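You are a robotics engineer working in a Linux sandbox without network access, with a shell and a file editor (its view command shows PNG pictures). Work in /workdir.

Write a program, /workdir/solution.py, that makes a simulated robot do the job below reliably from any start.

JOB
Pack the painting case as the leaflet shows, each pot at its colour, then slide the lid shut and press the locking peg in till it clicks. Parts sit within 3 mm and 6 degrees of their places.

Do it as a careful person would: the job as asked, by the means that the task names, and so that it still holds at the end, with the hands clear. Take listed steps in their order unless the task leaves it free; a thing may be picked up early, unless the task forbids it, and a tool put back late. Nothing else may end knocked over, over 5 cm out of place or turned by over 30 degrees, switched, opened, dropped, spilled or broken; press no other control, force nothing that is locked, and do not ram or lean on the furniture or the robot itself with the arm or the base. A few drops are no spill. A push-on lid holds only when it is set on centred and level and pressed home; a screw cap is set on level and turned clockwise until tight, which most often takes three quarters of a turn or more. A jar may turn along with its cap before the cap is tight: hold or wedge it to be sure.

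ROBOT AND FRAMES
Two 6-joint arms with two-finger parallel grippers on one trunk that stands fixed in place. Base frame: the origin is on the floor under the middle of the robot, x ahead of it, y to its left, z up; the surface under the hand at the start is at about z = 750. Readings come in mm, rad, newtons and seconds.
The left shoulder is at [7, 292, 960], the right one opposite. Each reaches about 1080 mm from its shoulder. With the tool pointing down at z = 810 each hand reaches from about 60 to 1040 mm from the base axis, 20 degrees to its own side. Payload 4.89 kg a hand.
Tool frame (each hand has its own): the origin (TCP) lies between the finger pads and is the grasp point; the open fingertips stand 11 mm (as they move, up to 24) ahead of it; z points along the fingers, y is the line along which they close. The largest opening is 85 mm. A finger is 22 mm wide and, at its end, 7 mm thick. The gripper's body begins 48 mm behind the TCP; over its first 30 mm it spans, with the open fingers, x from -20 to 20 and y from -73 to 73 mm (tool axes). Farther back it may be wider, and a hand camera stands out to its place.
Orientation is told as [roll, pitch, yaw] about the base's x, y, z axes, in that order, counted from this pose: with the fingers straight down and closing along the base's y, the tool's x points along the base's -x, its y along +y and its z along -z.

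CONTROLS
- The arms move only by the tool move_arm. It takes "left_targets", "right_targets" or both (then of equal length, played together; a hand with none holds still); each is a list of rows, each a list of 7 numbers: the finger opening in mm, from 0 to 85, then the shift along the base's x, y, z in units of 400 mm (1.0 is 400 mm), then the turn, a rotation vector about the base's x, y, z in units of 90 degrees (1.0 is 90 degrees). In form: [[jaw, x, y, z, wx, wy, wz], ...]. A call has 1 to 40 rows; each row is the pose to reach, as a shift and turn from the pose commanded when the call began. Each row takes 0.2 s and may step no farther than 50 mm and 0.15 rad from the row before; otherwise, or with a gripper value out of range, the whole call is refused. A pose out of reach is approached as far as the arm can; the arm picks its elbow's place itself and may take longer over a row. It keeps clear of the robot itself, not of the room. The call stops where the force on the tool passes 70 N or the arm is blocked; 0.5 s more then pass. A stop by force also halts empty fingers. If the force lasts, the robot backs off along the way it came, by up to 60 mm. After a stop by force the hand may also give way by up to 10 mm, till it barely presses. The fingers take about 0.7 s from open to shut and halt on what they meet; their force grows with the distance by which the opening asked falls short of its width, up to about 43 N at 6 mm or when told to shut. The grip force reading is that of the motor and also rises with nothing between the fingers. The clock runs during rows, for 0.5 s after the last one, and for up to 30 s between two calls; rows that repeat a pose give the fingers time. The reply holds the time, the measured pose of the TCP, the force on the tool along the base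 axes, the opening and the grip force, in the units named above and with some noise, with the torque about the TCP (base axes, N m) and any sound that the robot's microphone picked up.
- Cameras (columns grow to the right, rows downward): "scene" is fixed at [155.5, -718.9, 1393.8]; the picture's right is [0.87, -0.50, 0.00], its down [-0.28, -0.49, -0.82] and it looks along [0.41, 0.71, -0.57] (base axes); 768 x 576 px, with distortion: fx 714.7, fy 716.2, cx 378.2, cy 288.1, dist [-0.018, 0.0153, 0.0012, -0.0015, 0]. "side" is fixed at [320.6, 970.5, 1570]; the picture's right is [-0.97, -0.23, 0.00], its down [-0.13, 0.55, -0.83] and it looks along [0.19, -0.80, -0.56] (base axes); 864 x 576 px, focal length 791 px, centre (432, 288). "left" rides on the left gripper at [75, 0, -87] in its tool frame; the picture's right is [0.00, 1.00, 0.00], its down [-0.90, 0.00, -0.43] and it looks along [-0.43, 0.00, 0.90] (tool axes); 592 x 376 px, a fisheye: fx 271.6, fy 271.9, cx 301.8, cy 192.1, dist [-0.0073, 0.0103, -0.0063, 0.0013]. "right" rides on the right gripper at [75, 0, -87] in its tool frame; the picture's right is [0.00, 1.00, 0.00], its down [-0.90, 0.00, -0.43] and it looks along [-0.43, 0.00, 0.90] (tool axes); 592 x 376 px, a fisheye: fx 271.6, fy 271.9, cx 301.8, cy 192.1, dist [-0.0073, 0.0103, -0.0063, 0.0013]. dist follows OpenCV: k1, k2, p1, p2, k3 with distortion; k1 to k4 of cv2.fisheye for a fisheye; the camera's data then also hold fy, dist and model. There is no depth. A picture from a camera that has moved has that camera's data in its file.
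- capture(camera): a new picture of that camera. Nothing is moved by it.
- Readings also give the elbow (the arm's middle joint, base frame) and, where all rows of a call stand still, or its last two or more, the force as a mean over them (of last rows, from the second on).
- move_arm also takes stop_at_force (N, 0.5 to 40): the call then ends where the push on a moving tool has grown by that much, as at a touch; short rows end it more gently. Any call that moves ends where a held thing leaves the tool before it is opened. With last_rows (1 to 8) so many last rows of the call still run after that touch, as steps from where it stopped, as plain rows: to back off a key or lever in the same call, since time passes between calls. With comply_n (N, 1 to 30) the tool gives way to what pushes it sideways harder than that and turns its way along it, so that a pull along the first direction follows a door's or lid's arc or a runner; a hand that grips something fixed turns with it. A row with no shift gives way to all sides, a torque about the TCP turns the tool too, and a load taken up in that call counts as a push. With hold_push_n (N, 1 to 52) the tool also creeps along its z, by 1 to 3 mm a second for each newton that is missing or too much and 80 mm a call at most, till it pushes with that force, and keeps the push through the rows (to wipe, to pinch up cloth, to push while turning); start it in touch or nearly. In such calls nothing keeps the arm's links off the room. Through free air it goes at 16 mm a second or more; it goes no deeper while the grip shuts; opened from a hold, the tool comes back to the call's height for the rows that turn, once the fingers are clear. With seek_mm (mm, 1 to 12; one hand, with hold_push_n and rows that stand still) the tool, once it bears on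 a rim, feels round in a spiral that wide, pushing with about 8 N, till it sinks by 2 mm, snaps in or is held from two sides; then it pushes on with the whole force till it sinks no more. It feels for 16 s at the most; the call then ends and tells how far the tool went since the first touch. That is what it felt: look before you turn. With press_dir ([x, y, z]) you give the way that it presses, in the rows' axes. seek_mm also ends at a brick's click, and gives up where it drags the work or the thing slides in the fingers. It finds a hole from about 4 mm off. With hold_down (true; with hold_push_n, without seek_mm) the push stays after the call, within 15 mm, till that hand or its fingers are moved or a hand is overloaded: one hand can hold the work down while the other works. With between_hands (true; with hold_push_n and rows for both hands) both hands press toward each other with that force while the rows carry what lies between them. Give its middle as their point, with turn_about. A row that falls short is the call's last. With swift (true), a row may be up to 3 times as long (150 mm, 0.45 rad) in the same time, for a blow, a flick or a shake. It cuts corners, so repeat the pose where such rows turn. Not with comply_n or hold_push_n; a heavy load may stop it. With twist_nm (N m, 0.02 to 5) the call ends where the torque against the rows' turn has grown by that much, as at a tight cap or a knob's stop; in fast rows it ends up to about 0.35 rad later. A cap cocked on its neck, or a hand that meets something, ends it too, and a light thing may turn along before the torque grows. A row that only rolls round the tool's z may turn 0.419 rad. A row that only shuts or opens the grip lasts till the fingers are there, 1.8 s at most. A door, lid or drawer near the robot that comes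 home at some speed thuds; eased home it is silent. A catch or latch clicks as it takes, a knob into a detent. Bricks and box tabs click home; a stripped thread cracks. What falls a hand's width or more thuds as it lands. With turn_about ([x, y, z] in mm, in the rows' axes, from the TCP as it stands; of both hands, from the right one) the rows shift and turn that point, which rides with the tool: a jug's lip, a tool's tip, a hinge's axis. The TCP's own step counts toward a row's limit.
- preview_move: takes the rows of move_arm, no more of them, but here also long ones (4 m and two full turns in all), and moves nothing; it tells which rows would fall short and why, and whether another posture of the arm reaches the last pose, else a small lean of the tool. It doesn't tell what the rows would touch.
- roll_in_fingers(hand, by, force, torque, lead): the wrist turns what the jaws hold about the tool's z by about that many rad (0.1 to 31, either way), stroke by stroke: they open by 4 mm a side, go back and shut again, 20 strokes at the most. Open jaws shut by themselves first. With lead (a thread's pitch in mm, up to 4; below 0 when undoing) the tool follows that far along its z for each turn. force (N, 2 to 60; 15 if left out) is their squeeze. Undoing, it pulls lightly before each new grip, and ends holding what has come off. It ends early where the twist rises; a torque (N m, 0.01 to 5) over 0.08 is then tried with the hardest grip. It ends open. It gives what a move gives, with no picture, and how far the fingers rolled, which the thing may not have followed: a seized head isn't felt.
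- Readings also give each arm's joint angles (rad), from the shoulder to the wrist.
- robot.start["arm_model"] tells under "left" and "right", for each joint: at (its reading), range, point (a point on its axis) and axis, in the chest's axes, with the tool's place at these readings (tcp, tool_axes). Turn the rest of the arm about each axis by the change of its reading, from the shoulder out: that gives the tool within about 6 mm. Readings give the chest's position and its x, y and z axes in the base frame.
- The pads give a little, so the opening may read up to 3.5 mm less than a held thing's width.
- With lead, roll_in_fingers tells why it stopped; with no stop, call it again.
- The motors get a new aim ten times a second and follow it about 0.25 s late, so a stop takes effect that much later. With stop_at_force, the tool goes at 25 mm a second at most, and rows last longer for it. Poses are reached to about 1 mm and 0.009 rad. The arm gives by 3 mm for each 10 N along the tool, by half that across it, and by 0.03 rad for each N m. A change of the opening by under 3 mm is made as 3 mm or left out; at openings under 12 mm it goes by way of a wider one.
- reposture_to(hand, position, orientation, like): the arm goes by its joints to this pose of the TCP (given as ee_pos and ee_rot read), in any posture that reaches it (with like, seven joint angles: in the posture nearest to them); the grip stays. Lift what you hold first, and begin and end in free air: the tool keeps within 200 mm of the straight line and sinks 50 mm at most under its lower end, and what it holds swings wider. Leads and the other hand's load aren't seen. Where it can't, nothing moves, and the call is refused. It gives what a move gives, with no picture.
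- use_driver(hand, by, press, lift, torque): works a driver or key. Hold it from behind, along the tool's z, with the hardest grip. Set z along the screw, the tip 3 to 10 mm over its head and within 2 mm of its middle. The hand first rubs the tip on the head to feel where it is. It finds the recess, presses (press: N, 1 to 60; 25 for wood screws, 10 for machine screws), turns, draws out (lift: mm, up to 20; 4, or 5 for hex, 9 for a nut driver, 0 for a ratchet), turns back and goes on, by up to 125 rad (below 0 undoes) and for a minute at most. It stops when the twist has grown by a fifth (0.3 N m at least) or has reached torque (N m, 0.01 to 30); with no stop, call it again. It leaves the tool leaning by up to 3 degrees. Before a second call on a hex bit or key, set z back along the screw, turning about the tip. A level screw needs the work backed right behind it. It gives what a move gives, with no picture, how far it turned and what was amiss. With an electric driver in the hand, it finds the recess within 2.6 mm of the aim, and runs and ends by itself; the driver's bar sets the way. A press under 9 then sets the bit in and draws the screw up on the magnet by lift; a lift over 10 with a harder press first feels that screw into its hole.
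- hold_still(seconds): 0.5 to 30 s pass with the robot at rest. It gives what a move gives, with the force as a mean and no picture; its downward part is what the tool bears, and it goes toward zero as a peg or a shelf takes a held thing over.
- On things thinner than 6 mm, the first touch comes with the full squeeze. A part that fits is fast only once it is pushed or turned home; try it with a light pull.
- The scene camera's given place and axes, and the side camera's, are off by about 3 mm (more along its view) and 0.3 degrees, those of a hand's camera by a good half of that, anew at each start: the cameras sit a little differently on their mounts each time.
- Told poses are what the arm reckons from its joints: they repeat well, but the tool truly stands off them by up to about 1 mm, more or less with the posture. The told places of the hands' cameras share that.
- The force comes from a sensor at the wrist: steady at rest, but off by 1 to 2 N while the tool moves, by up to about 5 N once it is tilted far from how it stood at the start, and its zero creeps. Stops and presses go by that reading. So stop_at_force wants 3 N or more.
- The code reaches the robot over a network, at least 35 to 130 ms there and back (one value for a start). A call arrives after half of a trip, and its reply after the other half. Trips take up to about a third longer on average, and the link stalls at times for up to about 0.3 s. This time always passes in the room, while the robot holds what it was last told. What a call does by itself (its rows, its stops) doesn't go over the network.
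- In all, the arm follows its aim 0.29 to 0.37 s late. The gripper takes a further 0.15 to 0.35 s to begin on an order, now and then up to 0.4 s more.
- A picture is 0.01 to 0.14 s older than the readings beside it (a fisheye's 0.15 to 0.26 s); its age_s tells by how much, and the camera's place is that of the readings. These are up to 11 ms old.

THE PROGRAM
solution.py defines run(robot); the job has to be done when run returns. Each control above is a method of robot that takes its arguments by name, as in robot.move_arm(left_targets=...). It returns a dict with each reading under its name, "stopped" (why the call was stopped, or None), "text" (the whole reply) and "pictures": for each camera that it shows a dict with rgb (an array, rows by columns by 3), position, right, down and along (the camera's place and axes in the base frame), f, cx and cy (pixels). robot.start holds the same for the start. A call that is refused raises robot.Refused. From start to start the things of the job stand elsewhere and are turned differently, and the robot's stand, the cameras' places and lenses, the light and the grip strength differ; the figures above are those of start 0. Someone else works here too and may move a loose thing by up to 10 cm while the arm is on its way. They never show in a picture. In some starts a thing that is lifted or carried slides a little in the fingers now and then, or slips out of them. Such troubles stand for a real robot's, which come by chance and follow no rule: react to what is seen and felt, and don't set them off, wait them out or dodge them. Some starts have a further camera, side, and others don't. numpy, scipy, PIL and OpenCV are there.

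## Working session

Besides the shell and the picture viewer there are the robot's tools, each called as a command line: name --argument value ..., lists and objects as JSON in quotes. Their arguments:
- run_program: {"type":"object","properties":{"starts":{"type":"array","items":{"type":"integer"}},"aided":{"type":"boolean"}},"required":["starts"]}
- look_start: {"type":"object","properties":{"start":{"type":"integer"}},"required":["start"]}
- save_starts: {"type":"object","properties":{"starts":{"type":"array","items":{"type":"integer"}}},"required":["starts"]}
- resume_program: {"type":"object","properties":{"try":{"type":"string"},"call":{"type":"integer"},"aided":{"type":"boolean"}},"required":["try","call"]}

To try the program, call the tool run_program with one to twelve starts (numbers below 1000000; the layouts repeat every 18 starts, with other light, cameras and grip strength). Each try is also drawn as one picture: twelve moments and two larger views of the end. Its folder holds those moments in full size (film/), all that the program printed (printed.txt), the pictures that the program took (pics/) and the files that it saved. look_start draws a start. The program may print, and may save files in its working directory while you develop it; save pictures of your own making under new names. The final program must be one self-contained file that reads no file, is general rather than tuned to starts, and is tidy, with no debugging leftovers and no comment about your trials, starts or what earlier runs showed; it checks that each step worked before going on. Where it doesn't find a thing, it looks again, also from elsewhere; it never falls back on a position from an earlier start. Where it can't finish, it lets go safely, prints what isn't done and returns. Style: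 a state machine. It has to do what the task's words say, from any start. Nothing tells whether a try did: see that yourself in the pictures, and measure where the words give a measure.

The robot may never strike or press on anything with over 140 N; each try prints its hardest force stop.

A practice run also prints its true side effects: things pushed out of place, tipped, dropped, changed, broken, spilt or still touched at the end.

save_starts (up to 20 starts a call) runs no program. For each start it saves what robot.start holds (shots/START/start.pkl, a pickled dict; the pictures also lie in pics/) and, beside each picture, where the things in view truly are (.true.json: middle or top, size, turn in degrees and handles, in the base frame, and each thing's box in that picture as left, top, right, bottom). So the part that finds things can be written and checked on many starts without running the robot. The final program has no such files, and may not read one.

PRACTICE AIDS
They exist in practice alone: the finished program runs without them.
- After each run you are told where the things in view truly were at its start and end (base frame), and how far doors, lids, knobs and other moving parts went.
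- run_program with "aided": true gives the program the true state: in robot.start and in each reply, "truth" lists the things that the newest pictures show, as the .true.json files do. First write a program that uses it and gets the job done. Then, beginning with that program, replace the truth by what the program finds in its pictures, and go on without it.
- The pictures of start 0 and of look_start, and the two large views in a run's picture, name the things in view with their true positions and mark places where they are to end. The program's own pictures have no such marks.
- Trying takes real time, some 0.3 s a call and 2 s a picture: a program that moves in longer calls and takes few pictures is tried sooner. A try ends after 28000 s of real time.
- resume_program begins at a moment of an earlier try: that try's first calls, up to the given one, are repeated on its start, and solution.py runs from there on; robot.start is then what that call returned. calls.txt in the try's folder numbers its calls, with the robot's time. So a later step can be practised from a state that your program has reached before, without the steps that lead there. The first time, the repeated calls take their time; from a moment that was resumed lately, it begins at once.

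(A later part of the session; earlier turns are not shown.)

```bash
cd /workdir && ls && ls runs && cat geo.py && cat aided2.py
```

```text
a.png
aided1.py
aided2.py
b.png
fit0.py
geo.py
leaf0.png
leaf1.png
leaf2.png
leaf3.png
lib0.py
m0.png
m1.png
m1.py
mont.py
pics
runs
shots
solution.py
start0
tab.py
tab2.py
002_start5
003_start16
004_start5
005_start5
006_start0
006_start16
006_start19
006_start4
import numpy as np, cv2, pickle
from scipy.spatial.transform import Rotation as Rot
class Cam:
    def __init__(s,p,corr=None):
        s.rgb=p['rgb']; s.p=np.array(p['position'],float)
        A=np.array([p['right'],p['down'],p['along']],float).T
        u,_,v=np.linalg.svd(A); s.R=u@v
        if corr is not None:
            s.p=s.p+s.R@corr[:3]; s.R=s.R@Rot.from_rotvec(corr[3:6]).as_matrix()
        s.f=np.array([p['f'],p.get('fy',p['f'])]); s.c=np.array([p['cx'],p['cy']]); s.k=np.array(p.get('dist',[0]*5),float); s.fish=p.get('model')=='fisheye'
    def proj(s,P):
        Q=(np.asarray(P,float)-s.p)@s.R
        if s.fish:
            r=np.hypot(Q[...,0],Q[...,1]); t=np.arctan2(r,Q[...,2]); t2=t*t; k=s.k
            d=t*(1+t2*(k[0]+t2*(k[1]+t2*(k[2]+t2*k[3]))))
            return Q[...,:2]*(d/np.maximum(r,1e-9))[...,None]*s.f+s.c
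        x=Q[...,0]/Q[...,2]; y=Q[...,1]/Q[...,2]; r2=x*x+y*y; k=s.k
        g=1+r2*(k[0]+r2*(k[1]+r2*k[4]))
        return np.stack([x*g+2*k[2]*x*y+k[3]*(r2+2*x*x),y*g+k[2]*(r2+2*y*y)+2*k[3]*x*y],-1)*s.f+s.c
    def ray(s,uv):
        m=(np.asarray(uv,float)-s.c)/s.f; d=np.linalg.norm(m,axis=-1); t=d.copy(); k=s.k
        for _ in range(8):
            t2=t*t; t=d/(1+t2*(k[0]+t2*(k[1]+t2*(k[2]+t2*k[3]))))
        v=np.concatenate([m*(np.sin(t)/np.maximum(d,1e-9))[...,None],np.cos(t)[...,None]],-1)
        return v@s.R.T
    def hit(s,uv,z):
        v=s.ray(uv); return s.p+v*((z-s.p[2])/v[...,2])[...,None]
def plane(cam,o,ea,eb,ar,br,res,grid=10,lab=True):
    a=np.arange(ar[0],ar[1],1/res); b=np.arange(br[1],br[0],-1/res)
    A,B=np.meshgrid(a,b)
    P=np.array(o,float)+A[...,None]*np.array(ea,float)+B[...,None]*np.array(eb,float)
    uv=cam.proj(P).astype(np.float32)
    im=cv2.remap(np.ascontiguousarray(cam.rgb[:,:,::-1]),uv[...,0],uv[...,1],cv2.INTER_CUBIC)
    if grid:
        for x in range(int(np.ceil(ar[0]/grid))*grid,int(ar[1]),grid):
            for y in range(int(np.ceil(br[0]/grid))*grid,int(br[1])+1,grid):
                cv2.drawMarker(im,(int(round((x-ar[0])*res)),int(round((br[1]-y)*res))),(255,255,0),0,5,1)
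            cv2.putText(im,str(x),(int((x-ar[0])*res)-8,10),0,.35,(0,255,255),1)
        for y in range(int(np.ceil(br[0]/grid))*grid,int(br[1]),grid):
            cv2.putText(im,str(y),(0,int((br[1]-y)*res)+4),0,.35,(0,255,255),1)
    return im
def tri(obs):
    A=np.zeros((3,3)); b=np.zeros(3)
    for c,uv in obs:
        v=c.ray(np.array(uv,float)); M=np.eye(3)-np.outer(v,v); A+=M; b+=M@c.p
    return np.linalg.solve(A,b)
import numpy as np, pickle
from scipy.spatial.transform import Rotation as Rot
def rpy(r): return Rot.from_euler('xyz',r).as_matrix()
def rz(d): return Rot.from_euler('z',d,degrees=True).as_matrix()
SH=[]; T={}
class Arm:
    def __init__(s,robot,side):
        s.r=robot; s.side=side; s.last=robot.start; s.jaw=85; s.sync()
    def meas(s): return np.array(s.last[s.side+'_ee_pos'],float), rpy(s.last[s.side+'_ee_rot'])
    def sync(s): s.p,s.R=s.meas()
    def go(s,p=None,R=None,jaw=None,step=35,astep=0.14,hold=1,tag='',**kw):
        p=s.p.copy() if p is None else np.array(p,float); R=s.R if R is None else R
        if jaw is not None: s.jaw=jaw
        d=p-s.p; w=Rot.from_matrix(R@s.R.T).as_rotvec()
        n=max(1,int(np.ceil(max(np.linalg.norm(d)/step,np.linalg.norm(w)/astep))))
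        n=min(n,40-hold)
        rows=[[s.jaw,*(d*k/n/400),*(w*k/n/(np.pi/2))] for k in range(1,n+1)]
        rows+=[rows[-1]]*hold
        s.last=r=s.r.move_arm(**{s.side+'_targets':[[float(x) for x in r] for r in rows]},**kw)
        s.p=p; s.R=R
        mp,mR=s.meas(); S=s.side
        extra=[l[:70] for l in r['text'].split('\n') if not l.startswith(('left_','right_','chest','clock','left joints','right joints','stopped'))]
        if tag or extra or (r['stopped'] and 'changed by' not in r['stopped']): print(f"{r['clock']} {tag} z{mp[2]} F{r[S+'_force']} w{r[S+'_width']} g{r[S+'_finger_force']}",(r['stopped'] or '')[11:60],extra or '')
        if r['stopped'] or np.linalg.norm(mp-p)>2.5 or 'hold_push_n' in kw: s.sync()
        return r
    def shot(s,tag=''):
        print('#',len(SH),tag)
        r=s.r.capture(camera=s.side); p=dict(r['pictures'][s.side]); p.update(tag=tag,cam=s.side,tcp=s.last[s.side+'_ee_pos'],rot=s.last[s.side+'_ee_rot'],width=s.last[s.side+'_width'],truth=r.get('truth'))
        SH.append(p); return r['truth']
def find(tr,name,near):
    c=[t for t in tr if t['name']==name]
    return min(c,key=lambda t:np.linalg.norm(np.array(t['centre'][:2])-near[:2]))
def run(robot):
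    try: job(robot)
    finally: pickle.dump(SH,open('shots.pkl','wb'))

def job(robot):
    tr0=robot.start['truth']
    c=np.array(find(tr0,'painting case',np.zeros(3))['centre']); c[2]=0
    L=Arm(robot,'left'); R=Arm(robot,'right')
    def park(a): a.go([a.p[0],a.p[1],max(a.p[2],900)],hold=0,step=49); a.go(c+[-60,370 if a is L else -370,980],rz(0),hold=0,step=49)
    def rel(a,name,tag):
        t=find(a.last['truth'],name,a.p); return f"{tag}{np.round(np.array(t['centre'])-a.meas()[0],1)} {t['yaw']} {t['tilt']} "
    def lost(a,name):
        if a.last[a.side+'_width']>3: return False
        a.go([a.p[0],a.p[1],880],jaw=85,hold=2); p=a.p.copy(); t=find(a.shot('dropped '+name),name,a.p); print('  DROPPED',name,np.array(t['centre'])-c,t['yaw'],t['tilt'],'hand',np.round(p-c))
        for y in(90,0): a.go([t['centre'][0],t['centre'][1],850],rz(y),hold=2); a.shot('dropped '+name)
        return True
    def job1(a,name,near,yaw,z,w,uv,z1,pre,off=(0,0),rl=False):
        t=find(tr0,name,near); p=np.array(t['centre']); y0=yaw
        for k in range(3):
            a.go([p[0],p[1],850],rz(yaw),jaw=85,hold=2,step=49)
            t=find(a.shot('look '+name),name,p); q=np.array(t['centre'])
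            if np.linalg.norm(q-p)<2: break
            print('MOVED',name,p-c,q-c,t['yaw'],t['tilt']); p=q
        dy=t['yaw']+90 if rl else 0
        p=p+rz(dy)@[off[0],off[1],0]
        if rl: yaw=(yaw+dy+180)%360-180
        a.go([p[0],p[1],835],rz(yaw),jaw=w+16,hold=0)
        a.go([p[0],p[1],z],step=15,hold=0); a.go(jaw=0,hold=0); o=name+' '+rel(a,name,'grip')
        if a.last[a.side+'_width']<3: print('MISSED',o); a.go(a.p+[0,0,60],jaw=40); return
        a.go([p[0],p[1],852],step=10,hold=0); o+=rel(a,name,'lift')
        if lost(a,name): print(o); return
        p=c+[uv[0],uv[1],z1]
        a.go([p[0],p[1],a.p[2]],rz(y0),hold=0,step=25); o+=rel(a,name,'carry')
        if lost(a,name): print(o); return
        a.go(p+[0,0,pre],hold=2,step=20); a.shot('over '+name); o+=rel(a,name,'over'); print(o)
        if lost(a,name): return
        cc=np.array(find(a.last['truth'],'painting case',c)['centre']); cc[2]=0
        if rl:
            a.go(cc+[0,uv[1],z1-6],step=2,hold=0,stop_at_force=3,tag='liddown')
            for v in(-225,-120,-30):
                a.go(cc+[0,v,a.p[2]],step=5,hold=0,stop_at_force=6,tag='slide')
                if a.last['stopped']: break
        else:
          for dx,dy in((0,0),(-.8,0),(.8,0),(0,.8),(0,-.8)):
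            p=cc+[uv[0]+dx,uv[1]+dy,z1]
            if dx or dy: a.go(a.p+[dx,dy,1.5],hold=0)
            a.go([p[0],p[1],z1-3],step=3,stop_at_force=4,hold=0,tag='insert')
            if a.meas()[0][2]<z1+(3 if 'peg' not in name else 8): break
          if 'peg' in name: a.go(a.p-[0,0,14],step=1,hold=0,stop_at_force=30,tag='press')
        a.go(jaw=w+9,hold=0); a.go([a.p[0],a.p[1],850],step=20,hold=0); a.go(jaw=85,hold=1); t=find(a.shot('placed '+name),name,p); print('  PLACED',name,np.array(t['centre'])-c,t['yaw'],t['tilt'],'case',cc-c)
    def calib(a):
        for y,d in((0,(0,0)),(90,(0,60)),(-90,(0,-40))):
            a.go(c+[d[0],d[1],860],rz(y),hold=2,step=49); a.shot('calib')
    park(R); calib(L)
    for v0,v1 in((194,-68),(244,-2)):
        job1(L,'notched rib',c+[15,v0,0],0,791.5,6,(0,v1),796.5,46)
    park(L); calib(R); R.go(c+[-40,-230,960],rz(0),hold=2); R.shot('survey')
    for col,uv in(('blue',(-24,96)),('red',(24,96)),('yellow',(-24,62)),('green',(24,62))):
        job1(R,col+' paint pot',c,90,802,28,uv,807,14)
    park(R)
    for u0,u1 in((-116,35),(-168,-35)):
        job1(L,'blank candle',c+[u0,248,0],90,795.3,22,(u1,-35),801.3,25,(0,4))
    park(L)
    job1(R,'kit brush',c,90,796.4,9,(0,-36),803.9,20)
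    job1(R,'sliding lid',c,90,797.5,14,(0,-255),828.5,12,(0,-30),rl=True)
    job1(R,'locking peg',c,0,801.5,15,(0,-117),828.5,22)
```

```bash
cd /workdir && cat fit0.py && cat mont.py && cat shots/0/pics/000_scene.true.json | head -c 5000
```

```text
from geo import *
from scipy.optimize import least_squares
from scipy.ndimage import map_coordinates, gaussian_filter
import sys
run=sys.argv[1]; idx=eval(sys.argv[2])
S=pickle.load(open(run+'/shots.pkl','rb')); S=[S[i] for i in idx]
O=np.array([615,-19,0.])
def chroma(rgb):
    x=np.log(rgb.astype(np.float32)+8); return x
ang=np.linspace(0,2*np.pi,48,endpoint=False)
cs=np.stack([np.cos(ang),np.sin(ang),0*ang],1)
# params: 4 rings xy, z, r, hole xyz, r
x0=np.array([-24,61,-24,95,24,61,24,95,771.5,16.3, 0,-117,798,3.2, 0,0,0,0,0,0.])
W=[np.array([1,0,-1.]),np.array([-1,0,1.]),np.array([-1,1,0.]),np.array([1,-1,0.]),np.array([-1,-1,-1.])/3]
def pts(x,k):
    if k<4: c=O+[x[2*k],x[2*k+1],x[8]]; r=x[9]
    else: c=O+x[10:13]; r=x[13]
    return c+r*cs, c+(r+.1)*cs
def corr(x): return np.r_[x[14:17],x[17:20]/200]
def meas(x,rad):
    M=[]
    for j,s in enumerate(S):
        c=Cam(s,corr(x)); im=s['rgb'].astype(np.float32)
        for k in range(5):
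            P,P2=pts(x,k); uv=c.proj(P); 
            if uv[:,1].max()>225 or uv[:,1].min()<6 or np.abs(uv[:,0]-300).max()>230: continue
            t=np.roll(uv,-1,0)-np.roll(uv,1,0); n=np.stack([t[:,1],-t[:,0]],1); n/=np.linalg.norm(n,axis=1)[:,None]
            n*=np.sign(((c.proj(P2)-uv)*n).sum(1))[:,None]
            f=gaussian_filter(im@W[k],.6)
            d=np.arange(-rad,rad+.01,.25); q=uv[:,None]+d[None,:,None]*n[:,None]
            pr=map_coordinates(f,[q[...,1],q[...,0]],order=3); g=-np.gradient(pr,axis=1)
            i=np.clip(g.argmax(1),1,len(d)-2); a,b,e=[g[np.arange(len(i)),i+o] for o in(-1,0,1)]
            off=d[i]+.25*np.clip(.5*(a-e)/np.minimum(a-2*b+e,-1e-6),-1,1)
            M.append((j,k,uv+off[:,None]*n,n))
    return M
def res(x,M):
    C=[Cam(s,corr(x)) for s in S]
    return np.concatenate([((C[j].proj(pts(x,k)[0])-q)*n).sum(1) for j,k,q,n in M]+[x[14:17]/1.7,x[17:20]/.6])
x=x0
for rad in (5,4,3,2,2):
    M=meas(x,rad); r=least_squares(res,x,args=(M,),loss='soft_l1',f_scale=.4); x=r.x
print(np.round(x,2), r.fun.std())
C=[Cam(s,corr(x)) for s in S]
for j in range(len(S)):
    o=f"{idx[j]} {S[j]['tag']}: "
    for jj,k,q,n in M:
        if jj==j:
            e=((C[j].proj(pts(x,k)[0])-q)*n).sum(1); t=np.linalg.lstsq(np.c_[n,np.ones(len(n))],e,rcond=None)[0]; o+=f"{k}:{np.round(t,2)} "
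    print(o)
np.save(run+'/corr.npy',corr(x))
import pickle,cv2,numpy as np,sys
def mont(ims,cols,out,f=1):
    ims=[cv2.resize(i,None,fx=f,fy=f,interpolation=cv2.INTER_CUBIC if f>1 else cv2.INTER_AREA) if f!=1 else i for i in ims]
    h=max(i.shape[0] for i in ims); w=max(i.shape[1] for i in ims)
    ims=[np.pad(i,((0,h-i.shape[0]),(0,w-i.shape[1]),(0,0))) for i in ims]
    while len(ims)%cols: ims.append(np.zeros_like(ims[0]))
    cv2.imwrite(out,np.vstack([np.hstack(ims[i:i+cols]) for i in range(0,len(ims),cols)]))
if __name__=='__main__':
    S=pickle.load(open(sys.argv[1],'rb'))
    idx=eval(sys.argv[2]); cols=int(sys.argv[3]); f=float(sys.argv[4])
    ims=[]
    for i in idx:
        im=S[i]['rgb'][:,:,::-1].copy(); cv2.putText(im,f"{i} {S[i].get('tag','')}",(5,15),0,.5,(0,255,255),1); ims.append(im)
    mont(ims,cols,'a.png',f)
{"time_s": 0.0, "things": [{"name": "notched rib", "centre": [680.0, 125.0, 772.0], "size": [6.0, 119.0, 26.0], "yaw": -90.0, "tilt": 0, "foot_top_z": [759.0, 785.0], "box": [368, 240, 432, 275]}, {"name": "notched rib", "centre": [680.0, 175.0, 772.0], "size": [6.0, 119.0, 26.0], "yaw": -90.0, "tilt": 0, "foot_top_z": [759.0, 785.0], "box": [353, 228, 416, 260]}, {"name": "blank candle", "centre": [497.0, 179.0, 778.0], "size": [22.0, 22.0, 132.0], "yaw": 0.0, "tilt": 90, "foot_top_z": [766.0, 790.0], "box": [263, 245, 303, 291]}, {"name": "blank candle", "centre": [549.0, 179.0, 778.0], "size": [22.0, 22.0, 132.0], "yaw": 0.0, "tilt": 90, "foot_top_z": [766.0, 790.0], "box": [292, 237, 334, 281]}, {"name": "kit brush", "centre": [736.0, -314.0, 777.0], "size": [9.0, 9.0, 138.0], "yaw": -180.0, "tilt": 90, "foot_top_z": [773.0, 782.0], "box": [583, 371, 669, 441]}, {"name": "red paint pot", "centre": [556.0, -358.0, 774.0], "size": [28.0,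 28.0, 31.0], "yaw": 57.0, "tilt": 0, "foot_top_z": [759.0, 790.0], "box": [521, 471, 550, 508]}, {"name": "green paint pot", "centre": [607.0, -299.0, 774.0], "size": [28.0, 28.0, 31.0], "yaw": 102.0, "tilt": 0, "foot_top_z": [759.0, 790.0], "box": [523, 420, 549, 454]}, {"name": "blue paint pot", "centre": [657.0, -366.0, 774.0], "size": [28.0, 28.0, 31.0], "yaw": 55.0, "tilt": 0, "foot_top_z": [759.0, 790.0], "box": [595, 441, 623, 476]}, {"name": "yellow paint pot", "centre": [568.0, -241.0, 774.0], "size": [28.0, 28.0, 31.0], "yaw": -89.0, "tilt": 0, "foot_top_z": [759.0, 790.0], "box": [468, 402, 492, 435]}, {"name": "sliding lid", "centre": [520.0, -83.0, 777.0], "size": [242.0, 125.0, 20.0], "yaw": -90.0, "tilt": 0, "foot_top_z": [767.0, 787.0], "box": [302, 303, 471, 438]}, {"name": "locking peg", "centre": [485.0, -259.0, 775.0], "size": [15.0, 15.0, 32.0], "yaw": 177.0, "tilt": 0, "foot_top_z": [759.0, 791.0], "box": [424, 441, 438, 466]}, {"name": "painting case", "centre": [665.0, -69.0, 783.0], "size": [248.0, 132.0, 48.0], "yaw": -90.0, "tilt": 0, "foot_top_z": [759.0, 807.0], "box": [380, 250, 558, 393]}, {"name": "case kit board", "centre": [620.0, -65.0, 764.0], "size": [760.0, 340.0, 29.0], "yaw": -90.0, "tilt": 0, "foot_top_z": [750.0, 779.0], "box": [228, 202, 739, 586]}, {"name": "case leaflet", "centre": [945.0, -114.0, 883.0], "size": [420.0, 193.0, 265.0], "yaw": -99.0, "tilt": 0, "foot_top_z": [750.0, 1015.0], "box": [504, 84, 772, 394]}]}
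```

View /workdir/start0/pics/000_scene.png

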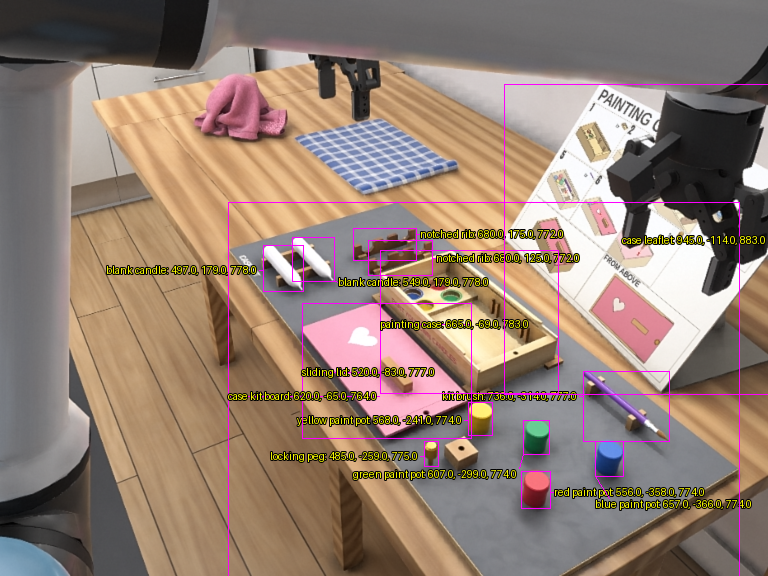

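```bash
cd /workdir && python3 -c "
import pickle
S=pickle.load(open('runs/006_start0/shots.pkl','rb'))
for i,s in enumerate(S): print(i,s['tag'],s['cam'],s['tcp'],[round(x,2) for x in s['rot']],s['width'])
"; python3 mont.py runs/006_start0/shots.pkl "[0,1,2,3,4,5,12,13,14,15,16,17]" 3 1; cat start0/pics/000_left.json; ls shots/0/pics start0/pics
```

```text
0 calib left [665.0, -69.5, 859.9] [0.0, 0.0, 0.0] 85.1
1 calib left [665.4, -9.0, 859.7] [-0.0, 0.0, 1.57] 85.1
2 calib left [665.5, -108.8, 860.0] [-0.01, -0.0, -1.57] 85.1
3 look notched rib left [680.0, 125.2, 850.1] [-0.0, -0.0, -0.0] 85.1
4 over notched rib left [664.9, -137.7, 842.8] [-0.0, 0.0, -0.0] 6.1
5 placed notched rib left [665.1, -137.1, 850.2] [-0.0, 0.0, -0.0] 85.1
6 look notched rib left [679.8, 175.3, 850.3] [-0.0, 0.0, -0.0] 85.1
7 over notched rib left [664.9, -71.3, 842.9] [0.0, 0.0, -0.0] 6.1
8 placed notched rib left [664.9, -71.0, 850.0] [0.0, 0.0, -0.0] 85.1
9 calib right [664.7, -68.5, 859.8] [-0.0, 0.0, 0.0] 85.1
10 calib right [665.2, -8.8, 859.8] [-0.0, 0.0, 1.57] 85.1
11 calib right [664.4, -108.8, 859.7] [-0.0, 0.0, -1.57] 85.1
12 survey right [624.7, -298.9, 959.7] [-0.01, -0.0, 0.0] 85.1
13 look blue paint pot right [656.7, -365.6, 849.2] [-0.0, -0.0, 1.57] 85.1
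14 over blue paint pot right [641.0, 27.2, 820.5] [0.0, -0.0, 1.57] 27.2
15 placed blue paint pot right [640.8, 27.2, 849.8] [0.0, -0.0, 1.57] 85.1
16 look red paint pot right [555.6, -358.3, 849.8] [0.0, -0.0, 1.57] 85.1
17 over red paint pot right [689.0, 27.1, 821.2] [-0.0, 0.0, 1.57] 26.9
18 placed red paint pot right [688.4, 27.0, 850.0] [-0.0, 0.0, 1.57] 85.1
19 look yellow paint pot right [567.8, -241.4, 850.0] [0.0, -0.0, 1.57] 85.1
20 over yellow paint pot right [641.2, -6.7, 821.0] [0.0, -0.0, 1.57] 27.5
21 placed yellow paint pot right [641.1, -7.1, 849.8] [0.0, -0.0, 1.57] 85.1
22 look green paint pot right [606.9, -299.2, 849.6] [-0.0, 0.0, 1.57] 85.1
23 over green paint pot right [688.9, -7.1, 821.0] [-0.0, 0.0, 1.57] 26.9
24 placed green paint pot right [689.1, -7.1, 849.8] [-0.0, 0.0, 1.57] 85.1
25 look blank candle left [548.3, 179.4, 849.5] [0.01, -0.01, 1.58] 85.1
26 over blank candle left [699.7, -103.8, 825.5] [0.0, -0.0, 1.58] 21.6
27 placed blank candle left [699.9, -103.5, 849.9] [0.0, -0.0, 1.58] 85.1
28 look blank candle left [497.1, 179.3, 849.5] [0.0, 0.0, 1.58] 85.1
29 over blank candle left [629.6, -103.9, 826.4] [0.0, 0.0, 1.58] 21.6
30 placed blank candle left [630.9, -103.4, 850.4] [-0.0, -0.0, 1.58] 85.1
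31 look kit brush right [735.8, -314.3, 850.2] [0.0, -0.01, 1.57] 85.1
32 look kit brush right [733.5, -313.9, 849.9] [0.0, -0.01, 1.57] 85.1
33 over kit brush right [664.3, -105.3, 824.2] [0.0, -0.01, 1.57] 8.8
34 placed kit brush right [662.8, -105.4, 849.9] [0.0, -0.01, 1.57] 85.1
35 look sliding lid right [519.6, -83.0, 849.9] [-0.0, -0.0, 1.57] 85.1
36 over sliding lid right [665.0, -324.3, 840.6] [-0.0, 0.0, 1.57] 14.1
37 placed sliding lid right [663.1, -301.5, 850.2] [-0.0, 0.0, 1.57] 85.1
38 look locking peg right [484.6, -259.0, 850.4] [0.0, 0.0, 0.0] 85.1
39 look locking peg right [484.0, -256.5, 850.4] [0.0, 0.0, 0.0] 85.1
40 over locking peg right [665.5, -186.8, 850.8] [0.0, 0.0, 0.0] 14.7
41 placed locking peg right [663.6, -185.2, 837.3] [-0.0, 0.0, 0.0] 85.1
{"position": [480.6, 70.8, 1165.3], "right": [-0.0004, 1.0, -0.0007], "down": [0.9026, 0.0006, 0.4306], "along": [0.4306, -0.0004, -0.9026], "f": 271.6, "cx": 301.8, "cy": 192.1, "fy": 271.9, "dist": [-0.0073, 0.0103, -0.0063, 0.0013], "model": "fisheye", "age_s": 0.184}shots/0/pics:
000_left.json
000_left.png
000_left.true.json
000_right.json
000_right.png
000_right.true.json
000_scene.json
000_scene.png
000_scene.true.json
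000_side.json
000_side.png
000_side.true.json

start0/pics:
000_left.json
000_left.png
000_right.json
000_right.png
000_scene.json
000_scene.png
000_side.json
000_side.png
```

View /workdir/a.png

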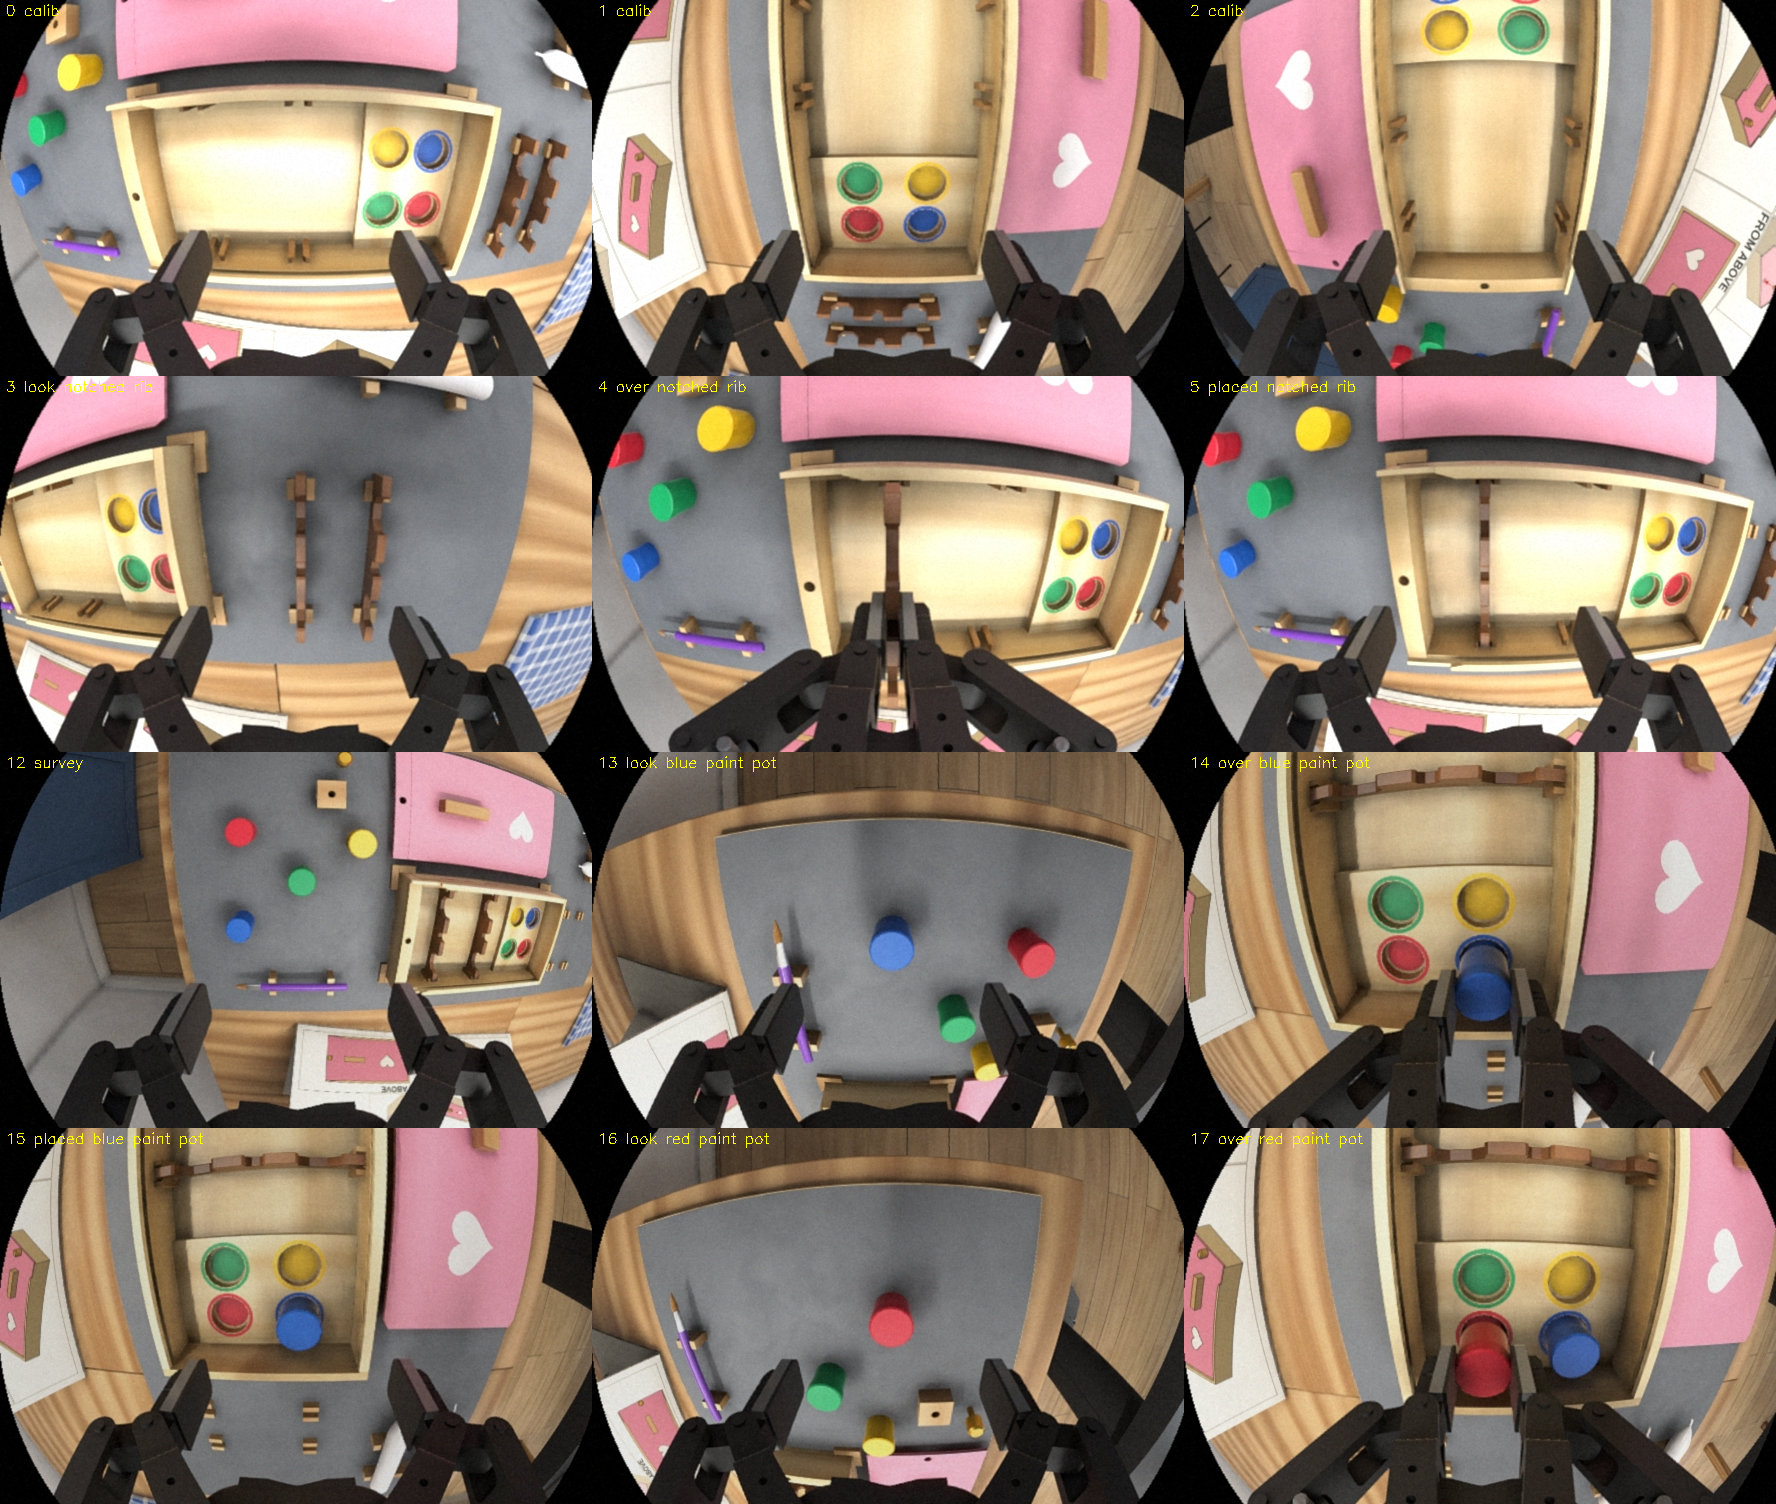

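```bash
cd /workdir && python3 mont.py runs/006_start0/shots.pkl "[25,26,27,32,33,34,35,36,37,38,40,41]" 3 1
```

```text
(no output)
```

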